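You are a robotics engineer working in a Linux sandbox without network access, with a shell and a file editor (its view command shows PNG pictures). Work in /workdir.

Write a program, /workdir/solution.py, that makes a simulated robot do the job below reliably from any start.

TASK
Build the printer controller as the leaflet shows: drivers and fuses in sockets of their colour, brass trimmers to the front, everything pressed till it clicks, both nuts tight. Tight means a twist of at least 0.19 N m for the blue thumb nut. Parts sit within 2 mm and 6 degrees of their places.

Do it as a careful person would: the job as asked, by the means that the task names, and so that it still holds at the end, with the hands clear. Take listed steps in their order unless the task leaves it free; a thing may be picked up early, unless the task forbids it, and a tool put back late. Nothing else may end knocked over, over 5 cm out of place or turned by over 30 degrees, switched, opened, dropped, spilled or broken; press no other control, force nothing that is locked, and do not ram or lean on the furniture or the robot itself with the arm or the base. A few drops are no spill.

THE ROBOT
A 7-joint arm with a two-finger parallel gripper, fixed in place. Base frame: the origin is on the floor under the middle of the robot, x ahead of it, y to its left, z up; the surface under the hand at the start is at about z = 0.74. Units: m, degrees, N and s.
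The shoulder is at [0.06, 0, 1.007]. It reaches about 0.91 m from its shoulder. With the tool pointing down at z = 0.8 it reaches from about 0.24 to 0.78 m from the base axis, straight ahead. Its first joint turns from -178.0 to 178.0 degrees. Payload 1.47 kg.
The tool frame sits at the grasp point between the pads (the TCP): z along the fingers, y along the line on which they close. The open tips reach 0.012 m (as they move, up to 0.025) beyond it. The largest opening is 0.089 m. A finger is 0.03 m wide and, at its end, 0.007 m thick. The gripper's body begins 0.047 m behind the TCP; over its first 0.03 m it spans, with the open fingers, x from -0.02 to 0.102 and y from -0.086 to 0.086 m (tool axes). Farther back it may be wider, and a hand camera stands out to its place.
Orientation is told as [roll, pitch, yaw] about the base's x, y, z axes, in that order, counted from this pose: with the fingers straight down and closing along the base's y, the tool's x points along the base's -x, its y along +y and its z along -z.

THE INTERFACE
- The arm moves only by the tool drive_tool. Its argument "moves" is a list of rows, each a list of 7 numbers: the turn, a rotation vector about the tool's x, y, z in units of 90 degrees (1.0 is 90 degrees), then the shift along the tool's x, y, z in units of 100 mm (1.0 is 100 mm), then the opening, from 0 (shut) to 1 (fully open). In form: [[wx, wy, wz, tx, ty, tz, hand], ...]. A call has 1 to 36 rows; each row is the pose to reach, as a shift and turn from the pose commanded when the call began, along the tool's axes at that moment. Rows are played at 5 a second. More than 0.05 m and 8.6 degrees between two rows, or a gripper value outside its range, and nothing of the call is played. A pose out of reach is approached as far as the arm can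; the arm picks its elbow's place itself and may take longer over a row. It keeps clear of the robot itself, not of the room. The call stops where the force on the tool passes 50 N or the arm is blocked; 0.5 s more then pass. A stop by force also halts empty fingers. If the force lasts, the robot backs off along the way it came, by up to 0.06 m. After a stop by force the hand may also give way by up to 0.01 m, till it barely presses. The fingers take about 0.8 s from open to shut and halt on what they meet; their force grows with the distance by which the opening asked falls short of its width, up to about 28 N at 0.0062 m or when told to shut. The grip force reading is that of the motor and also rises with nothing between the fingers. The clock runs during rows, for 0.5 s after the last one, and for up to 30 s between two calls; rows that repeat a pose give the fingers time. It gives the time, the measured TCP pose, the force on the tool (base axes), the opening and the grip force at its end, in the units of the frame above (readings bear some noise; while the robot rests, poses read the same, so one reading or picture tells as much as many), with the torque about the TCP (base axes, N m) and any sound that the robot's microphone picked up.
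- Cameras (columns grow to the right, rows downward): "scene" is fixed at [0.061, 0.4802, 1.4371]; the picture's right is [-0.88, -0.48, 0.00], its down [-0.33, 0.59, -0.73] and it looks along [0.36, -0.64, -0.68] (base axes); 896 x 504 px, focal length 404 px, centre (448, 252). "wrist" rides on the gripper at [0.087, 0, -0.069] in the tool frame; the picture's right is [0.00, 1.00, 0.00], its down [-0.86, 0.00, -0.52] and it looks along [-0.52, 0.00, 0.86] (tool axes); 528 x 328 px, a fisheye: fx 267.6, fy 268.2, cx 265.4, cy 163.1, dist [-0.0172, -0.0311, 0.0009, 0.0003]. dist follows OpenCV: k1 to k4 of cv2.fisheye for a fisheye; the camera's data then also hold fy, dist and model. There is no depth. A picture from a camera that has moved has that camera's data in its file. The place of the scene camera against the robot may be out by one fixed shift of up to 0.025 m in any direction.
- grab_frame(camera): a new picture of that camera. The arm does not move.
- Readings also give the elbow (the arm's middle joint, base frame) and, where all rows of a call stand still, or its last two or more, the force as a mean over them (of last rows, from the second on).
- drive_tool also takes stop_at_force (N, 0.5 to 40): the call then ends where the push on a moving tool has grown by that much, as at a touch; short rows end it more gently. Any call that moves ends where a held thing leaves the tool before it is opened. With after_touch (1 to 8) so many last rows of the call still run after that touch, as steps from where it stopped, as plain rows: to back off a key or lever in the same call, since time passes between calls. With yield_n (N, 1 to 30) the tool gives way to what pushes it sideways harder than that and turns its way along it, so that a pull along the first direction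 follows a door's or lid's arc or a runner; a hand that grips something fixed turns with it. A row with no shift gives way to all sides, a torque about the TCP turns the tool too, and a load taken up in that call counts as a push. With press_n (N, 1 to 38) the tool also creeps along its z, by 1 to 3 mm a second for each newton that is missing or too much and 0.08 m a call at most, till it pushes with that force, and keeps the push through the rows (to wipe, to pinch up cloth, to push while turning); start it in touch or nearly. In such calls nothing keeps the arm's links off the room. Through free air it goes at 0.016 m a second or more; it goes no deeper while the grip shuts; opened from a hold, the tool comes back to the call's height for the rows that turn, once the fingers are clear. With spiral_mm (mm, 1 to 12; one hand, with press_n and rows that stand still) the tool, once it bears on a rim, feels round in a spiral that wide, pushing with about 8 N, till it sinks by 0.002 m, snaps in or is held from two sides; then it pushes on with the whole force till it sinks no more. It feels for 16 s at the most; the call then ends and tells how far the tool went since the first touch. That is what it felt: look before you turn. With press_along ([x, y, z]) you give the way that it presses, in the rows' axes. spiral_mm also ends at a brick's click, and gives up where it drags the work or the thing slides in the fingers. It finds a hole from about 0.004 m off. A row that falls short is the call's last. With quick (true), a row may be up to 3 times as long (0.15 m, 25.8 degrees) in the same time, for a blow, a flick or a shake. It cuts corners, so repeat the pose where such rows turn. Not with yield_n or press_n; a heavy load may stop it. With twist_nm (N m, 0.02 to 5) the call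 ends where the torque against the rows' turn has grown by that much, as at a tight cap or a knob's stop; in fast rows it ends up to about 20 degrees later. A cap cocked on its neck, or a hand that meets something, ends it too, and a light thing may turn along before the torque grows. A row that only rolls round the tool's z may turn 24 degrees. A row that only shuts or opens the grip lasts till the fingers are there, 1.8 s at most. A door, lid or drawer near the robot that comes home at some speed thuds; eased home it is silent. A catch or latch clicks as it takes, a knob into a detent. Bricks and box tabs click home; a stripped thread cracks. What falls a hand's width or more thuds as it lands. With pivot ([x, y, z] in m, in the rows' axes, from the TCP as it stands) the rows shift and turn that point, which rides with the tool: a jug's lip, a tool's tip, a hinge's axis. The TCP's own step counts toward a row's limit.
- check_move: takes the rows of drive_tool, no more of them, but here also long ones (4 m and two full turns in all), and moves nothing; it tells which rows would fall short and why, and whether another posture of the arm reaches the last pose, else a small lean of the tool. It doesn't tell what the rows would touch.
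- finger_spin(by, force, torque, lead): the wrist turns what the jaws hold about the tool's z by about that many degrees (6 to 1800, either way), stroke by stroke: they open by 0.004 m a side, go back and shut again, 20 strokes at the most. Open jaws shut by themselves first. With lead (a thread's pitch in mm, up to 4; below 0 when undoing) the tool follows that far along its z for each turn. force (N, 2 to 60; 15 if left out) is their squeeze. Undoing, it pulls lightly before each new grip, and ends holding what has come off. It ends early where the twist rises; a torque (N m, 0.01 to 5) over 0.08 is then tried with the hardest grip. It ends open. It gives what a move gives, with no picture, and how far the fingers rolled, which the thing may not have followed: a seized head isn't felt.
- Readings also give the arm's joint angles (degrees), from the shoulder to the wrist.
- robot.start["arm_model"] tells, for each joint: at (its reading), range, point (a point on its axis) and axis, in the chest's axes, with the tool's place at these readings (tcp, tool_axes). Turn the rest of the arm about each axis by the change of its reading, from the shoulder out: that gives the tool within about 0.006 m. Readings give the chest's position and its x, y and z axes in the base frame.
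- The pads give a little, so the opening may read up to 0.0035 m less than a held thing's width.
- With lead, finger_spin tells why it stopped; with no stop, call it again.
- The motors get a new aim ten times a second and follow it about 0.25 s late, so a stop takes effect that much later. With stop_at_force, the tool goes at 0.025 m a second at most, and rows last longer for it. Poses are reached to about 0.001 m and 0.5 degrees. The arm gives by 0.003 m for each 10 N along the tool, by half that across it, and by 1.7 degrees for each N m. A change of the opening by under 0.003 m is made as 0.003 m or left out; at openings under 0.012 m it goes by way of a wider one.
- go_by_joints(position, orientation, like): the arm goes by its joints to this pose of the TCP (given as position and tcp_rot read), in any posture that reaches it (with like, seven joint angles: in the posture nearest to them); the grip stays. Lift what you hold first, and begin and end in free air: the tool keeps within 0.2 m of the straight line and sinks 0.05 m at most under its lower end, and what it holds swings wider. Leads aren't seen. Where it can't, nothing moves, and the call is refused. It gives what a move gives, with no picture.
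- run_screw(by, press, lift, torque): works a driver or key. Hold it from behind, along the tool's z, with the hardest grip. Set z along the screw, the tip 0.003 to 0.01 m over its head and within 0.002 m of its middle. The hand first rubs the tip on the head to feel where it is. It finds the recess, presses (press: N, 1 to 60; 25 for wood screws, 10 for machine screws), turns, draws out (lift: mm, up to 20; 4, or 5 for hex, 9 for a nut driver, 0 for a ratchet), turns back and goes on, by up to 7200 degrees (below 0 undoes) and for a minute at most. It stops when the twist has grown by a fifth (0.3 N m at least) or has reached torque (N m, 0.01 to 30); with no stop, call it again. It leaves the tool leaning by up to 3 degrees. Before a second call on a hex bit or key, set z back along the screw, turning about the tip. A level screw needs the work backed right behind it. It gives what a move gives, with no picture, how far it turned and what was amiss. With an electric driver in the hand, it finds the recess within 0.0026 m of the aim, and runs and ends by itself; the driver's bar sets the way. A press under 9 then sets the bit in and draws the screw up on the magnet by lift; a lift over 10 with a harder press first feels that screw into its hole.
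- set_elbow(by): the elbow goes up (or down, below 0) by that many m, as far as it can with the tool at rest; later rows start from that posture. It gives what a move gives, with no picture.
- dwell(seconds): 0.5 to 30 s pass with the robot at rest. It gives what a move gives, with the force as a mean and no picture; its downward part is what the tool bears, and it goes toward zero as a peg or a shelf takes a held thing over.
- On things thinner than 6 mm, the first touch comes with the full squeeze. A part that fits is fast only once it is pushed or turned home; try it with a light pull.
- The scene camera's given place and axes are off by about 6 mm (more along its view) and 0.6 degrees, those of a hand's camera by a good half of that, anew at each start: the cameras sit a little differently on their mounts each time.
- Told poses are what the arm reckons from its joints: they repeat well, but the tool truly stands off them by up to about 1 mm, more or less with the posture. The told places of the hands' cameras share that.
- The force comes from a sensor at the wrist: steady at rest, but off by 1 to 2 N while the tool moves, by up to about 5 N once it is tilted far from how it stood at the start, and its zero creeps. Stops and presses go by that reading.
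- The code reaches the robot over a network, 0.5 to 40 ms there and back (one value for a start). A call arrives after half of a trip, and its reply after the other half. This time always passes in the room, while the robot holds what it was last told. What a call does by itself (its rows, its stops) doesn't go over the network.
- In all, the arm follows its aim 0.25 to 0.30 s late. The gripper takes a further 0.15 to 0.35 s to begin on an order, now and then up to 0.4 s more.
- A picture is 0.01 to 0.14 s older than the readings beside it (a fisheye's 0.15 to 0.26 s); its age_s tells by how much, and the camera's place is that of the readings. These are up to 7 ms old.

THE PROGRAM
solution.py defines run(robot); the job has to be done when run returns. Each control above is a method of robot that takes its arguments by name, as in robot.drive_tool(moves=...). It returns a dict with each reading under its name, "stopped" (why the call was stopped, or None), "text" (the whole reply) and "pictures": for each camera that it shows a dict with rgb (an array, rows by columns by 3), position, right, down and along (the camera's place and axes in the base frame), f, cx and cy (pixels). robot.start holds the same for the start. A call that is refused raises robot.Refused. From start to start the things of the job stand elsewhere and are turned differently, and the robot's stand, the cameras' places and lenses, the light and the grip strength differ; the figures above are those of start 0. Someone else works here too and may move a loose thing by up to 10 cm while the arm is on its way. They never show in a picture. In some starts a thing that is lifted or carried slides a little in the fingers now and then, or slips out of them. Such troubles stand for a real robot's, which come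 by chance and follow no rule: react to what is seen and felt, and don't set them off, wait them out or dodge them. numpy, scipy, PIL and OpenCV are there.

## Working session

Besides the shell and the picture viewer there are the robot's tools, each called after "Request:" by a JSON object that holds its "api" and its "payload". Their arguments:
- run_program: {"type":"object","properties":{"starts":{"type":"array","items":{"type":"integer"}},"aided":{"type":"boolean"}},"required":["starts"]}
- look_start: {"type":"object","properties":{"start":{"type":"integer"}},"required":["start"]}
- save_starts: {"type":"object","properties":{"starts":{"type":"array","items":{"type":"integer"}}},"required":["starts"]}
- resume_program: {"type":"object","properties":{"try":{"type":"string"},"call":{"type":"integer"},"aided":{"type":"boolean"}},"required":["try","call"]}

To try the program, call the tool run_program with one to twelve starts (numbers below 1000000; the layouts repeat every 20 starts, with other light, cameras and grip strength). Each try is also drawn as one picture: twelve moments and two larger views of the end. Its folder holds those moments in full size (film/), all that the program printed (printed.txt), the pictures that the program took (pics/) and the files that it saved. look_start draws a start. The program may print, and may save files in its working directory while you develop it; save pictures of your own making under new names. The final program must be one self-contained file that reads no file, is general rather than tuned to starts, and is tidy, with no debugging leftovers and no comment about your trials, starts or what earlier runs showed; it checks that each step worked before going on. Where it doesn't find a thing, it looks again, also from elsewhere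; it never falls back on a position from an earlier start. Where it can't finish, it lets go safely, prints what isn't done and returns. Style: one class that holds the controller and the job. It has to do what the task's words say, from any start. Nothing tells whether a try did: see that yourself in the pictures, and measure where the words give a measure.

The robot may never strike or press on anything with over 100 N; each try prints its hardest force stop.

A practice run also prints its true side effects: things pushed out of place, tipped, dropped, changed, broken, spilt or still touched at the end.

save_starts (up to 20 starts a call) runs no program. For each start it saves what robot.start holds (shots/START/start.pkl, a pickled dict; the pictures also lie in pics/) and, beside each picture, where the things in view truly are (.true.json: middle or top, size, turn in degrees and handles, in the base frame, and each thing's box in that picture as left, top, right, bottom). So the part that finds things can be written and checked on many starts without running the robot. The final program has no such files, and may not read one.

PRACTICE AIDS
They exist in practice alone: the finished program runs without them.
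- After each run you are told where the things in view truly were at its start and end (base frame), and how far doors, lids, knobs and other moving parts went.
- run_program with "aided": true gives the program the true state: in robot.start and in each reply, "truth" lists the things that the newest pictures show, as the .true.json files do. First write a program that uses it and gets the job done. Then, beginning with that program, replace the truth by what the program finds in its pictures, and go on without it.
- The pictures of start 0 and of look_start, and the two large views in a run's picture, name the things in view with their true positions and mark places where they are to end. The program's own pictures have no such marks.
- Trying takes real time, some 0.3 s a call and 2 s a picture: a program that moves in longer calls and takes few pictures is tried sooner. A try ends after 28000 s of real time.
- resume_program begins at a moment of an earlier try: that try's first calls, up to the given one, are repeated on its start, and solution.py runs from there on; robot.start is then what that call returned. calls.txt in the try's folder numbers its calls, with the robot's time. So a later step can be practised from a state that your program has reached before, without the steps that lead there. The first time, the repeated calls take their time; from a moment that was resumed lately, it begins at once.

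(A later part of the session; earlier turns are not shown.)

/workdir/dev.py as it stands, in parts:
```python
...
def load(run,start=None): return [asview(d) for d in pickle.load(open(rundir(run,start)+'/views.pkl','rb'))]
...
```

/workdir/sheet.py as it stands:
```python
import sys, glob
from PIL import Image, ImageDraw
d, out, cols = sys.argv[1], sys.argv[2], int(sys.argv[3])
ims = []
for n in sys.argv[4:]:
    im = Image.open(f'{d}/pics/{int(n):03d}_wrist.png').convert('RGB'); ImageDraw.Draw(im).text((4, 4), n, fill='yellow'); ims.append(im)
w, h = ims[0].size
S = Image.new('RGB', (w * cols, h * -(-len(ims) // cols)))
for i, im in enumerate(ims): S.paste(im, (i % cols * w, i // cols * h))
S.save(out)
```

View /workdir/v/a.png

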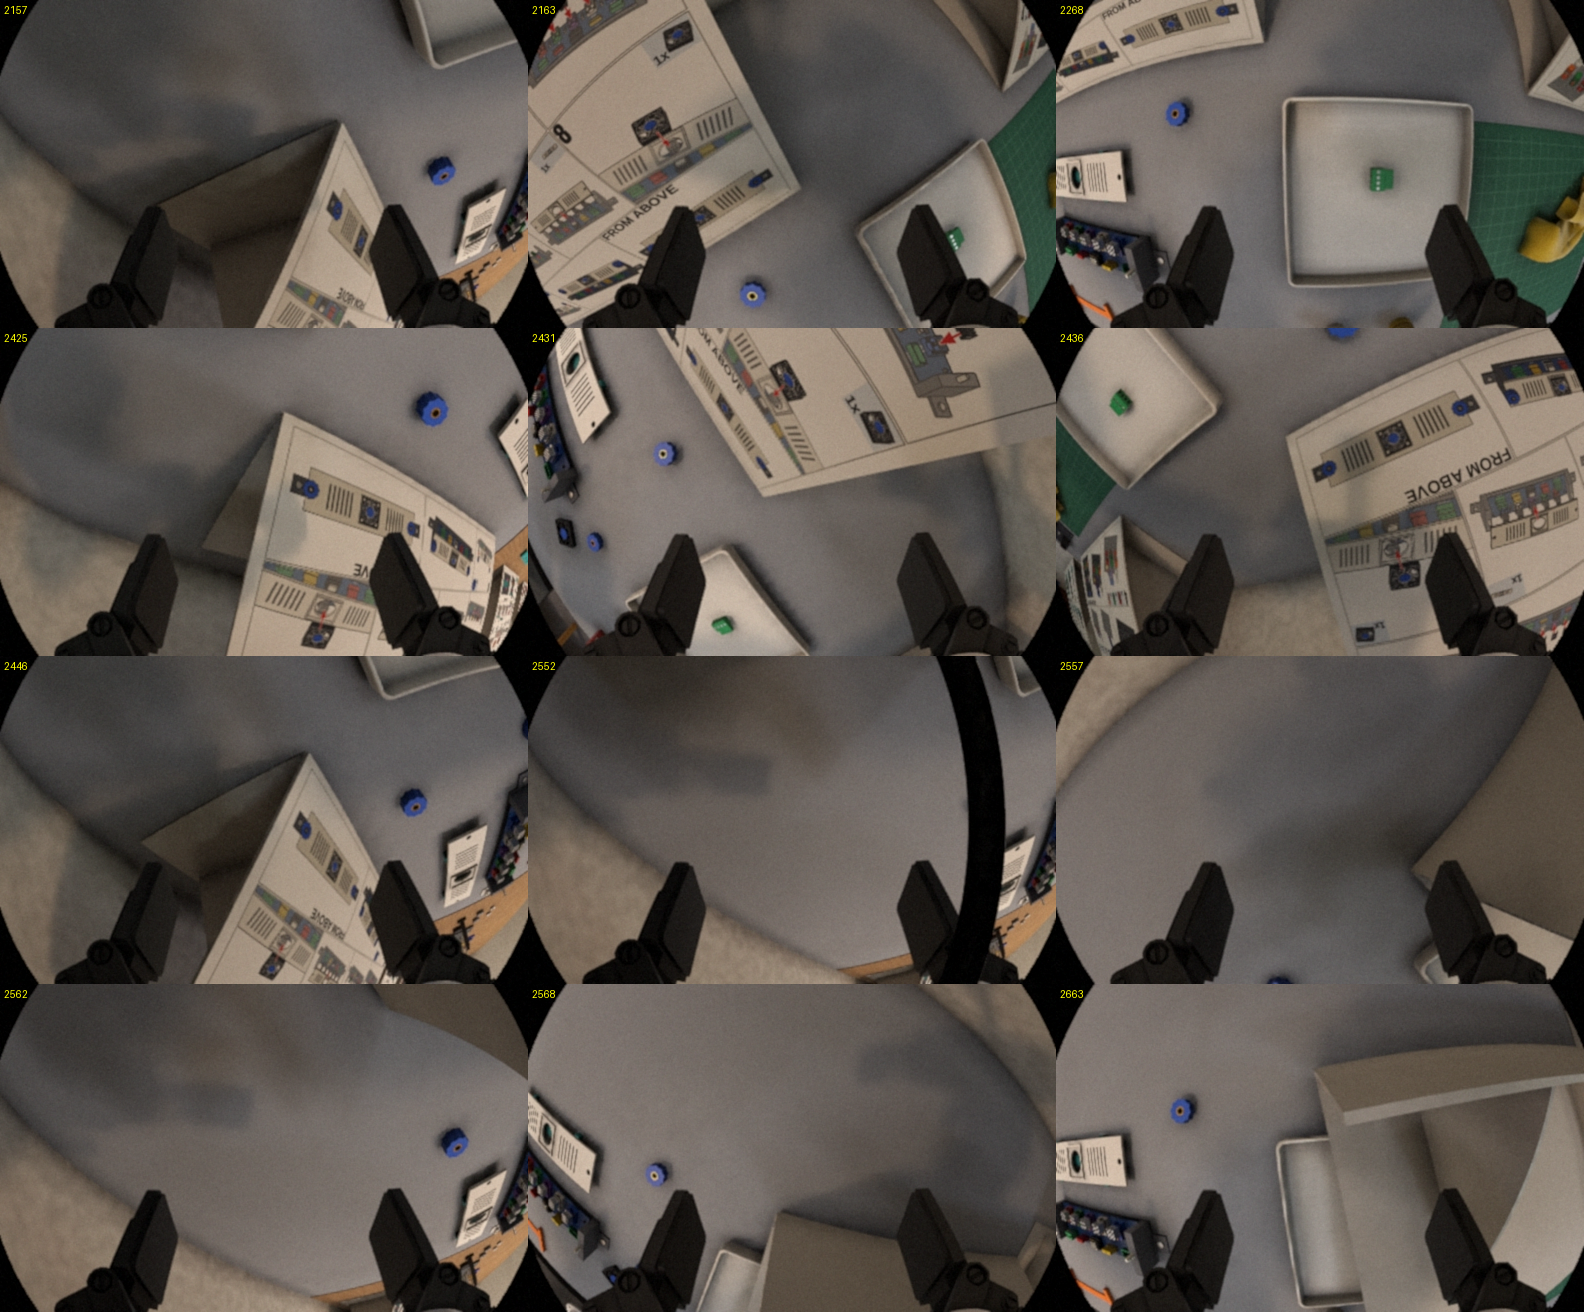

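```bash
cd /workdir; cat > picl.py <<'E'
import json,glob,re,sys,numpy as np
d,t0,t1='runs/'+sys.argv[1],float(sys.argv[2]),float(sys.argv[3])
calls=[l.split() for l in open(d+'/calls.txt')]
g=[c for c in calls if c[3]=='grab_frame']
pics=sorted(int(re.search(r'(\d+)_wrist.png',f).group(1)) for f in glob.glob(d+'/pics/*_wrist.png'))[1:]
for c,n in zip(g,pics):
    if t0<float(c[1])<t1:
        p=json.load(open(f'{d}/pics/{n:03d}_wrist.json'))
        e,a=np.array(p['position']),np.array(p['along'])
        hit=e+a*(0.75-e[2])/a[2]
        print(f"c{c[0]} {float(c[1]):.0f}s p{n} z{e[2]:.2f} {hit[0]:.2f},{hit[1]:.2f}",end=' | ')
E
python3 picl.py 054_start259 130 800; cat src/d_arm.py
```

```text
c138 137s p157 z0.94 0.19,0.34 | c144 145s p164 z0.94 0.23,0.35 | c150 157s p171 z0.87 0.22,0.34 | c168 181s p192 z0.94 0.37,0.37 | c174 189s p198 z0.94 0.38,0.33 | c179 194s p204 z0.91 0.41,0.35 | c185 235s p211 z0.86 0.32,0.35 | c196 248s p223 z0.94 0.36,0.36 | c202 258s p230 z0.94 0.40,0.35 | c207 263s p235 z0.91 0.38,0.32 | c213 301s p242 z0.86 0.32,0.35 | c222 312s p252 z0.94 0.36,0.36 | c228 320s p258 z0.94 0.39,0.33 | c233 326s p264 z0.91 0.40,0.36 | c239 367s p271 z0.86 0.33,0.34 | c248 379s p281 z0.94 0.36,0.36 | c254 389s p287 z0.94 0.40,0.35 | c259 394s p292 z0.91 0.38,0.32 | c265 432s p299 z0.86 0.33,0.34 | c278 448s p313 z0.94 0.36,0.36 | c284 458s p319 z0.94 0.40,0.35 | c289 463s p324 z0.91 0.38,0.32 | c295 501s p331 z0.86 0.32,0.35 | c308 517s p344 z0.94 0.36,0.36 | c314 525s p351 z0.94 0.39,0.33 | c319 530s p356 z0.91 0.40,0.36 | c325 572s p363 z0.86 0.32,0.35 | c334 584s p372 z0.94 0.36,0.36 | c340 593s p379 z0.94 0.40,0.35 | c345 599s p384 z0.91 0.38,0.32 | c351 637s p391 z0.86 0.33,0.34 | c364 653s p404 z0.94 0.36,0.36 | c370 661s p410 z0.94 0.39,0.33 | c375 666s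 p416 z0.91 0.40,0.37 | c381 708s p423 z0.86 0.32,0.35 | c394 723s p436 z0.94 0.36,0.36 | c400 731s p442 z0.94 0.39,0.33 | c409 743s p452 z0.91 0.40,0.37 | c415 784s p459 z0.86 0.34,0.34 | 

# ---------------------------------------------------------------- the hand

SHOULDER, SHOULDER_HEIGHT = np.array([0.06, 0, 0]), 1.007
FULL_GAP = 89 * MM
TRAVEL = 0.15


def hand_pose(at, side, tilt=0):
    """The fingers pointing down at a place, the camera toward the heading side, then swung up by tilt."""
    return shift(at) @ turn(Z, side) @ DOWN @ turn(Y, tilt)


def tip_reach(gap):
    """How far the fingertips stand out beyond the TCP."""
    return np.interp(gap / MM, (0, 13, 22, 40, 58, 67, 89), (24.8, 25.3, 25.3, 24.2, 21.7, 19.5, 12.6)) * MM


def opening_for(gap):
    return float(np.interp(gap / MM, (0, 12.9, 22.1, 36, 70.9, 88.8), (0, 0.15, 0.25, 0.4, 0.8, 1)))


def hand_boxes(gap):
    """Boxes (low and high corner, tool frame) round the fingers, their linkage, the body, camera and wrist."""
    g, tip = gap / 2 / MM, tip_reach(gap) / MM
    finger = [((-15, g, tip - 19), (15, g + 7.5, tip)), ((-15, g, tip - 45), (15, g + 12.5, tip - 17)),
              ((-17, g, tip - 58), (17, g + 20, tip - 42)), ((-19, g, -55), (19, g + 38, tip - 52))]
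    boxes = [np.sort(np.array(box) * (1, s, 1), axis=0) for box in finger for s in SIDES]
    return np.array(boxes + [((-26, -62, -77), (26, 62, -44)), ((-52, -55, -150), (52, 55, -77)),
                             ((20, -26, -100), (108, 26, -44)), ((-48, -48, -340), (48, 48, -150))]) * MM


@functools.lru_cache
def hand_points(gap):
    """Points that fill the hand's boxes, and the volume (cubic mm) that each stands for."""
    points, volumes = [], []
    for low, high in hand_boxes(gap):
        counts = np.clip(np.round((high - low) / (3 * MM)), 2, 8).astype(int)
        points += itertools.product(*map(np.linspace, low, high, counts))
        volumes += [np.prod((high - low) / MM / counts)] * np.prod(counts)
    return np.array(points), np.array(volumes)


@functools.lru_cache
def fingers_closing(width, play):
    """Points of the hand as it closes on something from so many mm wider."""
    return np.concatenate([hand_points(gap)[0] for gap in (width - 2 * MM, width + play * MM)])


def corners_of(low, high):
    return np.array(list(itertools.product(*zip(low, high))))


def angles_of(T):
    """The roll, pitch and yaw by which the robot tells a tool pose."""
    return Rotation.from_matrix(T[:3, :3] @ np.diag([-1, 1, -1])).as_euler("xyz", degrees=True).tolist()


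def bearing(point):
    return heading(point - SHOULDER)


def to_stance(T, roll_near=0):
    """A pose as bearing, reach, height, roll of the wrist and lean: blending these keeps off the wrist's stop."""
    at, across = T[:3, 3], np.cross(-Z, T[:3, 2])
    lean = across / (np.linalg.norm(across) + 1e-12) * np.degrees(np.arctan2(np.linalg.norm(across), -T[2, 2]))
    roll = heading((turn(-lean, 1) @ T)[:3, 0]) - bearing(at)
    lean = apply(turn(Z, -bearing(at)), lean)
    return np.r_[bearing(at), np.hypot(*(at - SHOULDER)[:2]), at[2], roll_near + wrap(roll - roll_near), lean[:2]]


def from_stance(stance):
    angle, reach, height, roll, *lean = stance
    return shift(SHOULDER) @ turn(Z, angle) @ shift(reach, 0, height) @ turn((*lean, 0), 1) @ hand_pose((0, 0, 0), roll)


def roll_of(T):
    return abs(to_stance(T)[3])


def overstretch(T):
    """How far the wrist would be beyond the arm's comfortable reach."""
    x, y, z = apply(inv(T), SHOULDER + SHOULDER_HEIGHT * Z)
    return max(np.hypot(np.hypot(x, y) - 0.076, z + 0.247) - 0.63, 0)


def way_round(start, end, base):
    """Points by way of which a load is carried past the assembly rather than over it."""
    corners = [[apply(base, (x, y, 0)) for y in (-0.065, 0.065)] for x in (-0.16, 0.16)]
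    ways = [[]] + [way for pair in corners for way in (pair, pair[::-1], pair[:1], pair[1:])]

    def cost(way):
        points = apply(inv(base), [start, *way, end])[:, :2]
        over = np.all(np.abs(np.linspace(points[:-1], points[1:], 40)) < (0.13, 0.045), axis=2).mean(0)
        return np.linalg.norm(np.diff(points, axis=0), axis=1) @ (1 + 12 * over)

    return min(ways, key=cost)


def blend_stances(start, end, via, plumb):
    """Stances from one to another that pass over the points via; if plumb, without leaning on the way."""
    points = np.array([from_stance(start)[:3, 3], *via, from_stance(end)[:3, 3]])
    way = np.r_[0, np.cumsum(np.linalg.norm(np.diff(points[:, :2], axis=0), axis=1) + 1e-6)]
    count = 2 + int(min(max(way[-1] / 0.04, np.max(np.abs(end - start) / (6, 0.04, 0.04, 20, 20, 20))), 28))
    shares = np.union1d(np.linspace(0, 1, count), way / way[-1])
    stances = start + np.outer(shares, end - start)
    for column, values in enumerate(np.array([to_stance(shift(point) @ DOWN)[:2] for point in points]).T):
        stances[:, column] = np.interp(shares, way / way[-1], values)
    if plumb:
        stances[:, 4:] = np.maximum(1 - np.c_[shares, 1 - shares] / (0.2, 0.35), 0) @ np.array([start[4:], end[4:]])
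    return stances


def subdivide(poses, metres, degrees):
    """The poses after the first, with enough between them that no step is longer than given."""
    steps = []
    for A, B in zip(poses, poses[1:]):
        length, angle = apart(A, B)
        n = int(max(length / metres, angle / degrees)) + 1
        steps += [nudge(A, twist_between(A, B) * k / n) for k in range(1, n + 1)]
    return steps


class Trouble(Exception):
    """A step that did not work out."""


def hidden_by_hand(view, margin):
    """The pixels that show the fingers or the lens's dark corners."""
    mask = np.uint8(np.linalg.norm(pixel_grid(view.size) - view.centre, axis=2) > view.focal[0] * 0.97)
    for box in hand_boxes(view.gap)[:8]:
        outline = cv2.convexHull(np.round(project(view, apply(view.tool, corners_of(*box)))).astype(np.int32))
        cv2.fillConvexPoly(mask, outline, 1)
    return grow(mask, margin)


# ---------------------------------------------------------------- ways to take hold

SLANT = 60


def upright(T):
    return T[2, 2] > 0.85


def footing(part, T):
    """The level frame under the middle of a part, along its most level edges, and the part's size in it."""
    F = turn(Z, heading(T[:3, np.argmin(np.abs(T[2, :3]))]))
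    points = apply(inv(F) @ T, part.model.points)
    low, high = points.min(0), points.max(0)
    return F @ shift(*(low + high)[:2] / 2, low[2]), high - low


def laid_flat(part, T, supports):
    """T made exact, if it is nearly a pose in which the part rests flat at one of these heights; else None."""
    up = T[:3, :3] @ np.round(T[2, :3])
    flat = nudge(T @ shift(part.middle), np.r_[0, 0, 0, np.cross(up, Z)]) @ shift(-part.middle)
    sink = min(footing(part, flat)[0][2, 3] - np.array(supports), key=abs)
    return shift(0, 0, -sink) @ flat if np.abs(T[2, :3]).max() > 0.994 and abs(sink) < 6 * MM else None


def bite(flank, tip):
    """The share of a flank, given by its corners in the tool's frame, that a pad bears on."""
    x, _, z = np.linspace(*np.linspace(flank[:2], flank[2:], 6).transpose(1, 0, 2), 6).T
    return np.clip(np.minimum(tip - z, 15 * MM - np.abs(x)) / (1.5 * MM), 0, 1).mean()


def grip_frames(part, T, any_way):
    """Frames in the part's middle with y along a way to close on it, and how far (degrees) that is off its edges."""
    up = np.argmax(np.abs(T[2, :3]))
    F = T @ pose(part.middle, np.roll(np.eye(3), -up - 1, axis=1) * np.sign([T[2, up], 1, T[2, up]]))
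    if not any_way:
        return [(F @ turn(Z, side), 0) for side in range(0, 360, min(90, part.period))]
    frames = [F] if F[2, 2] > 0.999 else [F, level(F, F[2, 3])]
    return [(S @ turn(Z, side), abs((side + 45) % 90 - 45)) for S in frames for side in range(0, 360, 15)]


def same_grip(a, b):
    """Whether the fingertips come down on the same places."""
    tips = [apply(grip.tool, (0, 0, 25 * MM)) for grip in (a, b)]
    parallel = abs(a.tool[:3, 1] @ b.tool[:3, 1]) > 0.98
    return parallel and np.linalg.norm(np.subtract(*tips)) < 5 * MM and abs(a.gap - b.gap) < MM


def top_grips(part, T, floor, any_way):
    """Grips from above, raised where floor (the height of what is under points) is in the hand's way.
    Only the plain ones, centred and straight, leave room to fit the part."""
    for F, skew in grip_frames(part, T, any_way):
        points = apply(inv(F) @ T, part.model.points)
        foot = points[:, 2].min()
        if part is BOARD:
            points = points[points[:, 2] > foot + part.tips]
        left, right = points[:, 1].min(), points[:, 1].max()
        width, tip = right - left, tip_reach(right - left)
        flanks = [np.clip(points[np.abs(points[:, 1] - y) < MM], -15 * MM, 15 * MM) for y in (left, right)]
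        stagger = max(flank[:, 0].min() for flank in flanks) - min(flank[:, 0].max() for flank in flanks)
        flanks = [apply(F, corners_of(flank.min(0), flank.max(0))[[0, 1, 4, 5]]) for flank in flanks]
        leans = (0,) if part.large else (0, -12, 12, -24, 24, 36, 48)
        for offset, lean, play in itertools.product((0, -4, 4, -8, 8, -12, 12), leans, (10, 5) * int(width < 70 * MM)):
            fingertips = offset * MM, (left + right) / 2, foot + part.tips * upright(T)
            tool = F @ hand_pose(fingertips, 0, lean) @ shift(0, 0, -tip)
            hand = apply(tool, fingers_closing(round(width, 3), play))
            raised = max(np.max(floor(hand) - hand[:, 2]) + 0.8 * MM, 0)
            tool = shift(0, 0, raised) @ tool
            share = min(bite(apply(inv(tool), flank), tip) for flank in flanks)
            cost = max(200 / (share + 0.01) ** 2 - 500, 0) + 10 * skew + 50 * max(stagger, 0) / MM
            yield Record(tool=tool, width=width, gap=width + play * MM, slanted=False, square=not any_way,
                         plain=part.large or not any_way and lean == 0 and raised < 2 * MM and abs(offset) < 5,
                         cost=cost + 8 * abs(offset) + 6 * abs(lean) + 15 * (10 - play))


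def slanted_grips(part, T):
    """Grips on a lying part from which a quarter turn of the hand brings its top up, or nearer to that."""
    F, size = footing(part, T)
    for side in range(0, 360, 90):
        ahead = F @ turn(Z, side)
        length, width = size[:2] if side % 180 == 0 else size[1::-1]
        if ahead[:3, 0] @ T[:3, 2] < -0.9 or T[2, 2] < -0.9:
            corner = (length / 2 - min(part.shank, length + 1.5 * MM), 0, 0.6 * MM)
            tool = ahead @ hand_pose(corner, 0, SLANT) @ shift(15 * MM, 0, -tip_reach(width))
            yield Record(tool=tool, width=width, gap=width + 10 * MM, slanted=True, plain=False, square=True,
                         cost=100 * (length - min(size[:2])) / MM * (T[2, 2] < -0.9))


def shoves(part, T, floor):
    """Ways to push a part along with the shut fingertips, as low as floor lets them pass."""
    points, middle = apply(T, part.model.points), apply(T, part.middle)
    foot, top = points[:, 2].min(), points[:, 2].max()
    for angle, (side, lead, offset), length in itertools.product(
            range(0, 360, 15), ((90, 7, 0), (90, 7, -10), (90, 7, 10), (0, 15, 0)), (0.025, 0.045)):
        ahead, across = turn(Z, angle)[:3, :2].T
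        behind = np.max((middle - points) @ ahead) + (lead + 2) * MM
        start = np.r_[middle[:2], foot + tip_reach(0)] - behind * ahead + offset * MM * across
        way = np.outer(np.linspace(0, length, 12), ahead)[:, None]
        hand = apply(hand_pose(start, angle + side), hand_points(0)[0]) + way
        raised = max(np.max(floor(hand) - hand[..., 2]), 0) + MM
        blocked = np.mean(floor(points + way) > np.maximum(points[:, 2], foot + 2 * MM))
        if top - foot - raised > 2.5 * MM:
            for flip in (0, 180):
                yield Record(tool=hand_pose(start + raised * Z, angle + side + flip), by=length * ahead,
                             cost=2e4 * blocked + 500 * raised / (top - foot) + 15 * abs(offset) + 10 * lead)


def sits_in(part, T, seat):
    """Whether a part at T has entered its seat."""
    points = apply(T, part.model.points)
    return any(np.all(np.abs(points - apply(seat @ turn(Z, yaw), part.model.points)) < np.array([1.6, 1.6, 3]) * MM)
               for yaw in range(0, 360, part.period))
```

```bash
cd /workdir; python3 picl.py 054_start259 780 1000; python3 sheet.py runs/054_start259 v/a.png 3 171 192 198 204 211 230 242 410 459
```

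```text
c415 784s p459 z0.86 0.34,0.34 | c428 800s p472 z0.94 0.36,0.36 | c434 808s p478 z0.94 0.39,0.33 | c439 813s p483 z0.91 0.40,0.37 | c444 849s p489 z0.86 0.31,0.36 | c454 863s p499 z0.86 0.38,0.36 | c472 895s p518 z0.93 0.38,0.38 | c477 900s p523 z0.93 0.36,0.35 | c482 904s p528 z0.96 0.37,0.34 | c487 909s p533 z0.93 0.39,0.33 | c492 914s p538 z0.93 0.41,0.35 | c497 923s p543 z0.89 0.27,0.48 | c503 931s p549 z0.89 0.25,0.48 | c508 938s p554 z0.91 0.46,0.09 | c513 944s p560 z0.87 0.48,0.09 | c518 949s p565 z0.86 0.46,0.11 | c530 966s p577 z0.87 0.37,0.45 | c549 998s p597 z0.89 0.39,0.23 | 
```

View /workdir/v/a.png

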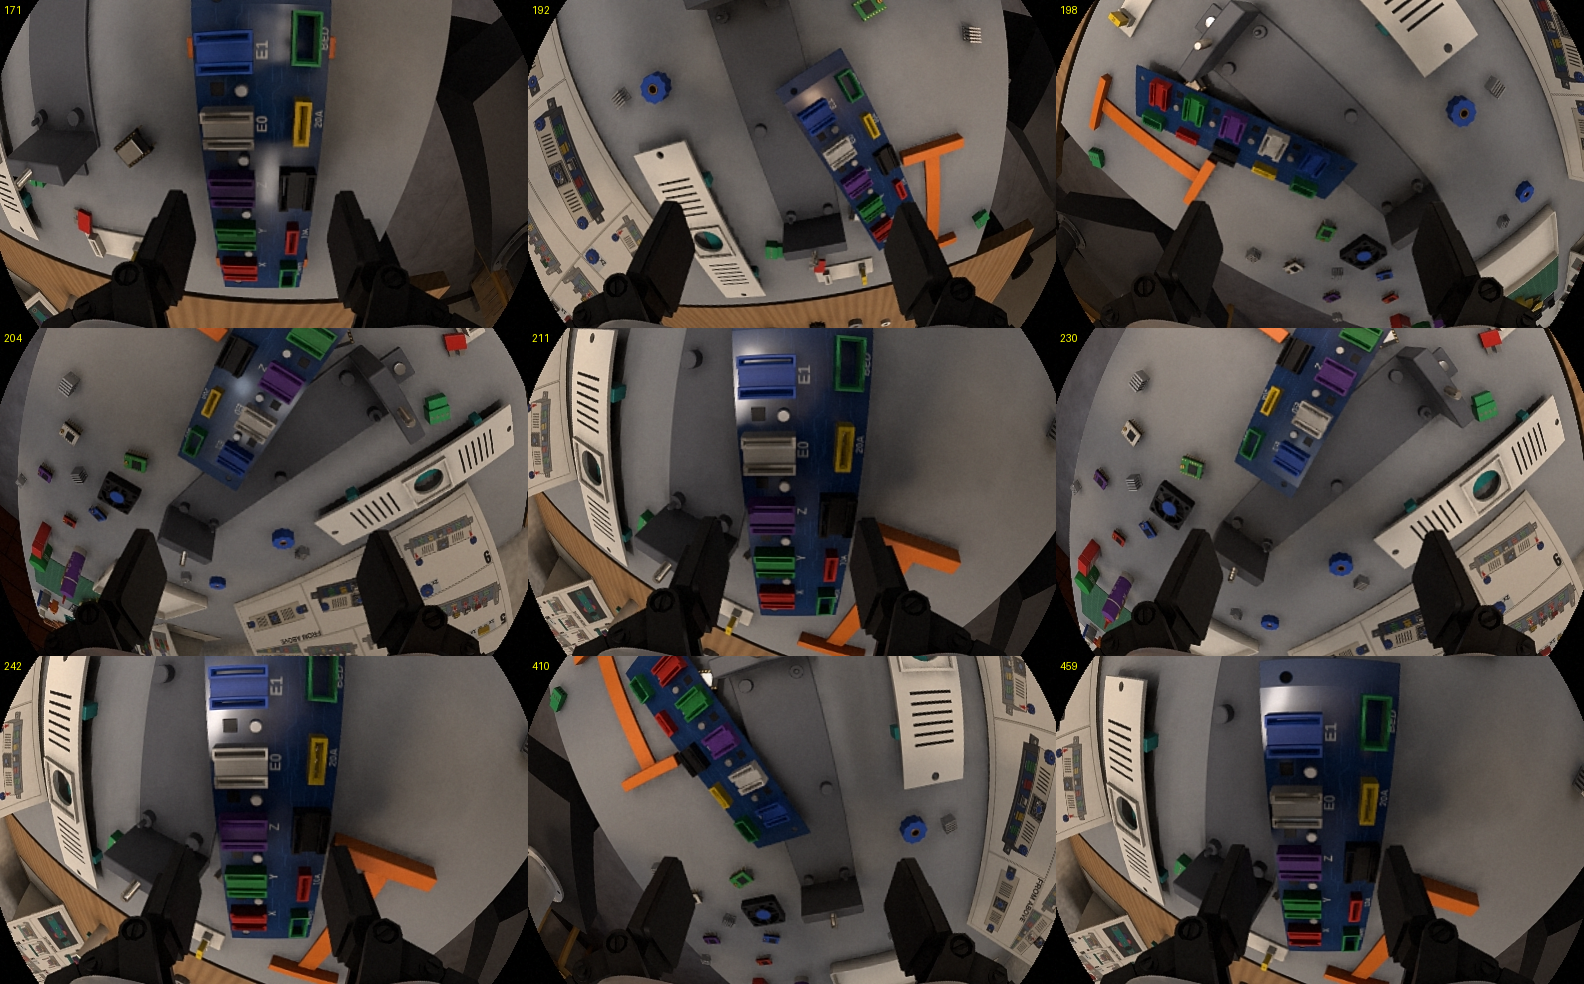

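```bash
cd /workdir; sed -n '185,192p;213,219p;444,452p' runs/054_start259/calls.txt | tr '\n' ';'; cat src/z_dev.py; cat x1.py; cat mk.sh; grep -n "KIT_CORNER\|BENCH_CORNER\|BENCH_CELLS =" src/*.py
```

```text
185 234.7 s grab_frame;186 236.8 s drive_tool;187 238.2 s dwell;188 240.4 s drive_tool;189 241.8 s dwell;190 243.3 s drive_tool;191 244.7 s drive_tool;192 244.8 s check_move;213 300.8 s grab_frame;214 304.6 s drive_tool;215 306.0 s dwell;216 307.5 s drive_tool;217 309.0 s drive_tool;218 309.2 s check_move;219 309.2 s check_move;444 848.8 s grab_frame;445 850.6 s drive_tool;446 852.0 s dwell;447 854.9 s drive_tool;448 856.3 s dwell;449 858.0 s drive_tool;450 859.6 s drive_tool;451 859.6 s check_move;452 861.6 s drive_tool;

import pickle, time, sys, traceback
np.set_printoptions(precision=1, suppress=True, linewidth=200)
SHOTS = []
_look = ControllerBuilder.look
def _logged_look(self):
    v = _look(self)
    v.joints = self.joints
    f = sys._getframe(1); names = []
    while f and len(names) < 5:
        if f.f_code.co_name[0] != '<': names.append(f.f_code.co_name)
        f = f.f_back
    v.name = '<'.join(names); v.number = len(SHOTS); v.step = len(self.fitted)
    v.truth = getattr(self.robot, 'truth', None)
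    if self.held:
        v.hold, v.part = self.held.pose, self.held.part.name
        c = apply(self.tool @ self.held.pose, self.held.part.middle)
        near = [t for t in v.truth or [] if isinstance(t, dict) and 'centre' in t and v.part.split()[0] in t['name'] and v.part.split()[-1] in t['name']]
        if near:
            t = min(near, key=lambda t: np.linalg.norm(c - t['centre'])); ax = turn(Z, heading(self.tool[:3, 1]) - 90)[:3, :3]
            log('truth in hand', ax.T @ (t['centre'] - c) / MM, 'tilt', t.get('tilt'), 'yaw', round(wrap(t['yaw'] - heading((self.tool @ self.held.pose)[:3, 0]))))
    SHOTS.append(packed(v))
    return v
ControllerBuilder.look = _logged_look
def packed(v):
    d = dict(vars(v)); d['rgb'] = np.uint8(np.round(v.rgb * 255)); d.pop('hidden'); d.pop('bare', 0); d.pop('pale', 0); return d
def unpacked(d):
    v = Record(**d); v.rgb = v.rgb.astype(np.float32) / 255; v.hidden = hidden_by_hand(v, 2); return v
_stray = ControllerBuilder.find_stray
def _logged_stray(self, part):
    r = _stray(self, part)
    near = sorted(truly(self, part), key=lambda t: np.linalg.norm(t[0] - self.base[:3, 3] / MM))
    log('  truth stray', [(apply(inv(self.base), np.array(t[0]) * MM) / MM, round(wrap(t[1] - heading(self.base[:3, 0]))), t[2]) for t in near if abs(apply(inv(self.base), np.array(t[0]) * MM)[1]) < 0.08], 'found', r is not None and apply(inv(self.base) @ r, part.middle) / MM)
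    return r
ControllerBuilder.find_stray = _logged_stray
def truly(b, part):
    return [(np.round(np.array(t['centre']) * 1000).tolist(), t['yaw'], t['tilt']) for t in getattr(b.robot, 'truth', None) or [] if part.name.split()[0] in t['name'] and part.name.split()[-1] in t['name']]
_inspect = ControllerBuilder.inspect
def _logged_inspect(self, part, T):
    r = _inspect(self, part, T)
    c = apply(T if r is None else r, part.middle) / MM; near = sorted(truly(self, part), key=lambda t: np.linalg.norm(t[0] - c))[:1]
    if near and (r is None or not upright(r) or np.linalg.norm(near[0][0] - c) > 2.5): log('  truth', 'NOT FOUND' * (r is None), near[0][0] - c, *near[0][1:])
    return r
ControllerBuilder.inspect = _logged_inspect
def show(T):
    return np.round(np.r_[T[:3, 3] * 1000, Rotation.from_matrix(T[:3, :3]).as_euler('xyz', degrees=True)], 1).tolist()

LOG = open('log.txt', 'w')
_KEEP = ('stops so far', 'mean force','clock','position','tcp_rot','ft_force','torque','finger_gap','grasp_force','joint angles','elbow','chest position','chest axes',"joints allow a turn about the tool's z of")
def log(*a):
    print('#', *[str(x).replace('np.float64', '').replace('array', '') for x in a], file=LOG, flush=True)
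LIMIT = [3500]
class Spy:
    def __init__(self, robot, n=0):
        self.r, self.start, self.n, self.Refused, self.spent = robot, robot.start, n, robot.Refused, 0
    def __getattr__(self, name):
        def call(**kw):
            self.n += 1
            if self.n > LIMIT[0]: raise KeyboardInterrupt('call limit')
            f = sys._getframe(1); who = []
            while f and len(who) < 4:
                if f.f_code.co_name not in ('play', 'move', '<genexpr>', '<listcomp>', '<lambda>', 'run', '_logged_look'): who.append(f.f_code.co_name)
                f = f.f_back
            t = time.time(); o = getattr(self.r, name)(**kw); self.spent += time.time() - t
            if 'truth' in o: self.truth = o['truth']
            o['text'] = o['text'].split('truth:')[0]
            extra = [l.replace('the force on the tool changed by as much as was asked; the commanded pose now lies on the', 'TOUCH').split(" row's line")[0][:420] for l in o['text'].split('\n') if l.split(':')[0] not in _KEEP]
            opts = {k: v for k, v in kw.items() if k not in ('moves', 'press_along')}
            def out(*a): print(self.n, *a, file=LOG, flush=True)
            if name == 'check_move':
                if 'every row' not in o['text']: out('check', '<'.join(who[1:3]), o['text'][18:130])
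            elif name == 'grab_frame': out('picture', len(SHOTS), '<'.join(who[1:]))
            elif name != 'dwell' or extra:
                out('<'.join(who[:2]), name if name != 'drive_tool' else len(kw['moves']), *opts.values(), *np.round(np.array(o['position']) * 1000, 1), o['tcp_rot'], 'F', o['ft_force'], 'g', round(o['finger_gap'] * 1000, 1), 'q7', int(o['joint angles'][6]), *extra)
            return o
        return call
ALL = {p.name: p for p in [BOARD, COVER, *SMALL_PARTS]}
def checkpoint(b, tag):
    b.rest()
    d = {k: v for k, v in vars(b).items() if k not in ('robot', 'mishaps', 'views', 'fitted', 'held', 'portraits')}
    if b.portraits is not getattr(checkpoint, 'lastp', None):
        checkpoint.lastp, checkpoint.pfile = b.portraits, f'portraits_{tag}.pkl'
        pickle.dump([packed(v) for v in b.portraits], open(checkpoint.pfile, 'wb'))
    d['portrait_file'], d['masks'] = checkpoint.pfile, [np.packbits(v.hidden) for v in b.portraits]
    d['bad_guesses'] = [(p.name, T) for p, T in b.bad_guesses]
    d['spots'] = [Record(**{**vars(s), 'matches': dict(s.matches)}) for s in b.spots]
    d['fitted'] = [p.name for p in b.fitted]; d['n'] = b.robot.n
    d['held'] = b.held and {**vars(b.held), 'part': b.held.part.name}
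    if b.views is not getattr(checkpoint, 'last', None):
        checkpoint.last, checkpoint.file = b.views, f'survey_{tag}.pkl'
        pickle.dump([packed(v) for v in b.views], open(checkpoint.file, 'wb'))
    d['survey_file'] = checkpoint.file
    for k in ('loose', 'fixed', 'holder'): d[k] = cv2.imencode('.png', np.uint16(d[k] * 1e5))[1]
    pickle.dump(d, open(f'state_{tag}.pkl', 'wb'))
    log(f'==== checkpoint {tag} call {b.robot.n} real {time.time() - T0:.0f} sim {b.robot.spent:.0f}')
def restore(robot, folder, tag):
    d = pickle.load(open(f'{folder}/state_{tag}.pkl', 'rb'))
    b = ControllerBuilder.__new__(ControllerBuilder)
    b.robot = robot and Spy(robot, d['n'])
    b.views = [unpacked(v) for v in pickle.load(open(f'{folder}/{d.pop("survey_file")}', 'rb'))]
    b.portraits = [unpacked(v) for v in pickle.load(open(f'{folder}/{d.pop("portrait_file")}', 'rb'))] if 'masks' in d else []
    for v, m in zip(b.portraits, d.pop('masks', [])): v.hidden = np.unpackbits(m).reshape(v.hidden.shape) > 0
    d.pop('mishaps', 0); b.mishaps = (Trouble, robot.Refused) if robot else (Trouble,); b.bad_grips = []; vars(b).update(d); b.fitted = [ALL[n] for n in b.fitted]
    b.bad_guesses = [(ALL[n], T) for n, T in d.get('bad_guesses', [])]
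    b.usual = table_tone(b.views, b.base)
    for s in b.spots: s.search = getattr(s, 'search', 8 * MM)
    if b.held: b.held = Record(**{**b.held, 'part': ALL[b.held['part']]})
    for k in ('loose', 'fixed', 'holder'): setattr(b, k, cv2.imdecode(d[k], -1).astype(np.float32) / 1e5 if k in d else 0 * b.loose)
    for k, v in dict(push=0, last_held={}, lost=False, bumped=False, places=[], doubted=None, untouched=b.loose > 0, bench=b.loose != 0.05).items(): vars(b).setdefault(k, v)
    b.bad_grips = []
    return b
T0 = time.time()
def dev_run(robot, resume=None, until=99, body=None, only=None, limit=3500):
    LIMIT[0] = limit
    import warnings; warnings.simplefilter('ignore')
    try:
        if resume: b = restore(robot, '/workdir/runs/' + resume[0], resume[1])
        else:
            b = ControllerBuilder(Spy(robot)); b.prepare()
            log('base', show(b.base), 'mount', twist_between(b.told_mount, b.mount)[:3] / MM, len(b.spots), 'spots')
        if body: return body(b)
        for i, (part, seat) in list(enumerate(leaflet()))[len(b.fitted):until]:
            if only and i not in only: continue
            checkpoint(b, i)
            if part is COVER and not only: b.firm_up(leaflet())
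            if not b.fit_part(part, b.base @ seat): log('FAILED', part.name); print('FAILED', part.name); return
            b.note_fitted(part, b.base @ seat)
        checkpoint(b, len(b.fitted))
    except BaseException:
        print(traceback.format_exc()[-400:] if not isinstance(sys.exc_info()[1], Trouble) else sys.exc_info()[1]); log('END', traceback.format_exc())
    finally:
        pickle.dump(SHOTS, open('views.pkl', 'wb'))
def run(robot): dev_run(robot, limit=2800)
#!/bin/bash
# mk.sh [extra files]: solution.py = src/[a-y]_*.py + extras
cd /workdir; cat src/[a-y]_*.py "$@" > solution.py; python3 -m py_compile solution.py
src/e_find.py:90:BENCH_CORNER, BENCH_CELLS = np.array([-0.38, -0.32]), (440, 340)
src/e_find.py:91:KIT_CORNER = (-0.24, -0.2)
src/e_find.py:125:    cells = BENCH_CORNER + pixel_grid(BENCH_CELLS) * CELL
src/e_find.py:178:    cells = np.round((apply(inv(base), points)[..., :2] - BENCH_CORNER) / CELL).astype(int)
src/f_class.py:607:        free = (self.obstacles() == 0) & np.all(apply(inv(self.base), points)[..., :2] > KIT_CORNER, axis=2)
```

```bash
cd /workdir; cat > solution.py <<'E'
def run(robot):
    print(robot.start['text'][:700])
    robot.grab_frame(camera='wrist')
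E
```

```text
(no output)
```

Request:
{"api": "resume_program", "payload": {"try": "054_start259", "call": 188}}

```text
start 259: the program ran to its end; ended at 240 s after 1 calls; force stops 0; side effects: ctl board rest is still touched; picture: runs/055_start259/film.png
truly, at the start (base frame, m): controller cover middle [0.394, 0.503, 0.756], turned -47.0 degrees; controller board middle [0.209, 0.348, 0.757], turned -40.0 degrees; red stepper driver middle [0.476, 0.096, 0.746], turned -44.0 degrees; green stepper driver middle [0.382, 0.241, 0.746], turned -23.0 degrees; purple stepper driver middle [0.391, 0.108, 0.746], turned -48.0 degrees; white stepper driver middle [0.345, 0.18, 0.746], turned -51.0 degrees; blue stepper driver middle [0.456, 0.159, 0.746], turned -73.0 degrees; small heat sink middle [0.526, 0.397, 0.746], turned -30.0 degrees; small heat sink middle [0.299, 0.198, 0.746], turned -49.0 degrees; small heat sink middle [0.397, 0.163, 0.746], turned 180.0 degrees; small heat sink middle [0.402, 0.037, 0.746], turned 114.0 degrees; small heat sink middle [0.604, 0.236, 0.746], turned -173.0 degrees; radio module middle [0.269, 0.39, 0.747], turned -98.0 degrees; red fuse middle [0.267, 0.487, 0.745], turned -61.0 degrees; yellow fuse middle [0.213, 0.467, 0.755], turned -45.0 degrees; green terminal block middle [0.119, 0.33, 0.745], turned 166.0 degrees
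truly, at the end (base frame, m): controller cover middle [0.394, 0.503, 0.756], turned -47.0 degrees; controller board middle [0.305, 0.349, 0.753], turned -28.0 degrees; green stepper driver middle [0.382, 0.241, 0.746], turned -23.0 degrees; small heat sink middle [0.526, 0.397, 0.746], turned -30.0 degrees; small heat sink middle [0.299, 0.198, 0.746], turned -49.0 degrees; small heat sink middle [0.604, 0.236, 0.746], turned -173.0 degrees; radio module middle [0.278, 0.394, 0.747], turned -154.0 degrees; red fuse middle [0.267, 0.487, 0.745], turned -61.0 degrees; yellow fuse middle [0.213, 0.467, 0.755], turned -45.0 degrees; green terminal block middle [0.119, 0.33, 0.745], turned 166.0 degrees; green terminal block middle [0.323, 0.485, 0.745], turned 117.0 degrees; blue thumb nut middle [0.494, 0.372, 0.746], turned 142.0 degrees; blue thumb nut middle [0.618, 0.282, 0.746], turned 174.0 degrees; circuit board rest middle [0.209, 0.349, 0.746], turned -40.0 degrees; cover rest middle [0.394, 0.503, 0.746], turned -47.0 degrees; grey thumb nut middle [0.105, 0.607, 0.746], turned -45.0 degrees
clock: 240.4
position: [0.3009, 0.3443, 0.7816]
tcp_rot: [-15.9, 0.1, 152.1]
ft_force: [-0.5, 0.4, 0.5]
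torque: [-0.05, -0.03, -0.02]
finger_gap: 0.058
grasp_force: 0.3
joint angles: [45.2, 6.9, 10.2, 152.5, 7.1, 4.9, 76.1]
elbow: [0.1139, 0.068, 1.2919]
joints allow a turn about the tool's z of: [140.0, -310.0]
chest position: [-0.0001, -0.0, 1.0068]
chest axes: [[1.0, 0.0, 0.0], [0.0, 1.0, 0.0], [0.0, 0.0, 1.0]]
stopped in row 9: the force on the tool changed by as much as was asked; the commanded pose now lies on the row's line, as far along as the tool got
```

Request:
{"api": "resume_program", "payload": {"try": "054_start259", "call": 216}}

```text
start 259: the program ran to its end; ended at 308 s after 1 calls; force stops 0; side effects: none; picture: runs/056_start259/film.png
truly, at the start (base frame, m): controller cover middle [0.394, 0.503, 0.756], turned -47.0 degrees; controller board middle [0.209, 0.348, 0.757], turned -40.0 degrees; red stepper driver middle [0.476, 0.096, 0.746], turned -44.0 degrees; green stepper driver middle [0.382, 0.241, 0.746], turned -23.0 degrees; purple stepper driver middle [0.391, 0.108, 0.746], turned -48.0 degrees; white stepper driver middle [0.345, 0.18, 0.746], turned -51.0 degrees; blue stepper driver middle [0.456, 0.159, 0.746], turned -73.0 degrees; small heat sink middle [0.526, 0.397, 0.746], turned -30.0 degrees; small heat sink middle [0.299, 0.198, 0.746], turned -49.0 degrees; small heat sink middle [0.397, 0.163, 0.746], turned 180.0 degrees; small heat sink middle [0.402, 0.037, 0.746], turned 114.0 degrees; small heat sink middle [0.604, 0.236, 0.746], turned -173.0 degrees; radio module middle [0.269, 0.39, 0.747], turned -98.0 degrees; red fuse middle [0.267, 0.487, 0.745], turned -61.0 degrees; yellow fuse middle [0.213, 0.467, 0.755], turned -45.0 degrees; green terminal block middle [0.119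, 0.33, 0.745], turned 166.0 degrees
truly, at the end (base frame, m): controller cover middle [0.394, 0.503, 0.756], turned -47.0 degrees; controller board middle [0.305, 0.349, 0.753], turned -28.0 degrees; red stepper driver middle [0.476, 0.096, 0.746], turned -44.0 degrees; green stepper driver middle [0.382, 0.241, 0.746], turned -23.0 degrees; small heat sink middle [0.526, 0.397, 0.746], turned -30.0 degrees; small heat sink middle [0.299, 0.198, 0.746], turned -49.0 degrees; small heat sink middle [0.604, 0.236, 0.746], turned -173.0 degrees; radio module middle [0.278, 0.394, 0.747], turned -154.0 degrees; red fuse middle [0.267, 0.487, 0.745], turned -61.0 degrees; yellow fuse middle [0.213, 0.467, 0.755], turned -45.0 degrees; green terminal block middle [0.119, 0.33, 0.745], turned 166.0 degrees; green terminal block middle [0.323, 0.485, 0.745], turned 117.0 degrees; blue thumb nut middle [0.494, 0.372, 0.746], turned 142.0 degrees; blue thumb nut middle [0.618, 0.282, 0.746], turned 174.0 degrees; circuit board rest middle [0.21, 0.348, 0.746], turned -41.0 degrees; cover rest middle [0.394, 0.503, 0.746], turned -47.0 degrees
clock: 307.5
position: [0.2945, 0.3475, 0.7818]
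tcp_rot: [-15.8, -0.2, 152.0]
ft_force: [-0.4, 0.4, -0.8]
mean force: [-0.38, 0.41, -0.83]
torque: [-0.03, -0.07, -0.02]
finger_gap: 0.0641
grasp_force: 0.1
joint angles: [46.6, 6.8, 9.8, 152.7, 7.4, 5.0, 76.9]
elbow: [0.112, 0.0679, 1.292]
joints allow a turn about the tool's z of: [140.0, -310.0]
chest position: [-0.0001, -0.0, 1.0068]
chest axes: [[1.0, 0.0, 0.0], [0.0, 1.0, 0.0], [0.0, 0.0, 1.0]]
```

Request:
{"api": "resume_program", "payload": {"try": "054_start259", "call": 449}}

```text
start 259: the program ran to its end; ended at 858 s after 1 calls; force stops 0; side effects: ctl board is still touched; picture: runs/057_start259/film.png
truly, at the start (base frame, m): controller cover middle [0.394, 0.503, 0.756], turned -47.0 degrees; controller board middle [0.209, 0.348, 0.757], turned -40.0 degrees; red stepper driver middle [0.476, 0.096, 0.746], turned -44.0 degrees; green stepper driver middle [0.382, 0.241, 0.746], turned -23.0 degrees; purple stepper driver middle [0.391, 0.108, 0.746], turned -48.0 degrees; white stepper driver middle [0.345, 0.18, 0.746], turned -51.0 degrees; blue stepper driver middle [0.456, 0.159, 0.746], turned -73.0 degrees; small heat sink middle [0.526, 0.397, 0.746], turned -30.0 degrees; small heat sink middle [0.299, 0.198, 0.746], turned -49.0 degrees; small heat sink middle [0.397, 0.163, 0.746], turned 180.0 degrees; small heat sink middle [0.402, 0.037, 0.746], turned 114.0 degrees; small heat sink middle [0.604, 0.236, 0.746], turned -173.0 degrees; radio module middle [0.269, 0.39, 0.747], turned -98.0 degrees; red fuse middle [0.267, 0.487, 0.745], turned -61.0 degrees; yellow fuse middle [0.213, 0.467, 0.755], turned -45.0 degrees; green terminal block middle [0.119, 0.33, 0.745], turned 166.0 degrees
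truly, at the end (base frame, m): controller cover middle [0.394, 0.503, 0.756], turned -47.0 degrees; controller board middle [0.307, 0.351, 0.753], turned -29.0 degrees; green stepper driver middle [0.382, 0.241, 0.746], turned -23.0 degrees; small heat sink middle [0.526, 0.397, 0.746], turned -30.0 degrees; small heat sink middle [0.299, 0.198, 0.746], turned -49.0 degrees; small heat sink middle [0.604, 0.236, 0.746], turned -173.0 degrees; radio module middle [0.282, 0.398, 0.747], turned -157.0 degrees; red fuse middle [0.267, 0.487, 0.745], turned -61.0 degrees; yellow fuse middle [0.213, 0.467, 0.755], turned -45.0 degrees; green terminal block middle [0.119, 0.33, 0.745], turned 166.0 degrees; green terminal block middle [0.323, 0.485, 0.745], turned 117.0 degrees; blue thumb nut middle [0.494, 0.372, 0.746], turned 142.0 degrees; blue thumb nut middle [0.618, 0.282, 0.746], turned 174.0 degrees; circuit board rest middle [0.211, 0.353, 0.746], turned -41.0 degrees; cover rest middle [0.394, 0.503, 0.746], turned -47.0 degrees; leaflet middle [0.625, 0.507, 0.873], turned -41.0 degrees
clock: 858.1
position: [0.3136, 0.3409, 0.7707]
tcp_rot: [16.0, -0.1, -29.0]
ft_force: [-0.3, 0.8, 1.9]
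mean force: [-0.35, 0.29, 1.36]
torque: [-0.27, -0.3, -0.02]
finger_gap: 0.0526
grasp_force: 27.4
joint angles: [41.6, 9.9, 11.5, 151.5, 4.5, 3.0, -102.8]
elbow: [0.129, 0.0749, 1.287]
joints allow a turn about the tool's z of: [330.0, -130.0]
chest position: [-0.0002, -0.0, 1.0068]
chest axes: [[1.0, 0.0, 0.0001], [0.0, 1.0, 0.0], [-0.0001, 0.0, 1.0]]
```

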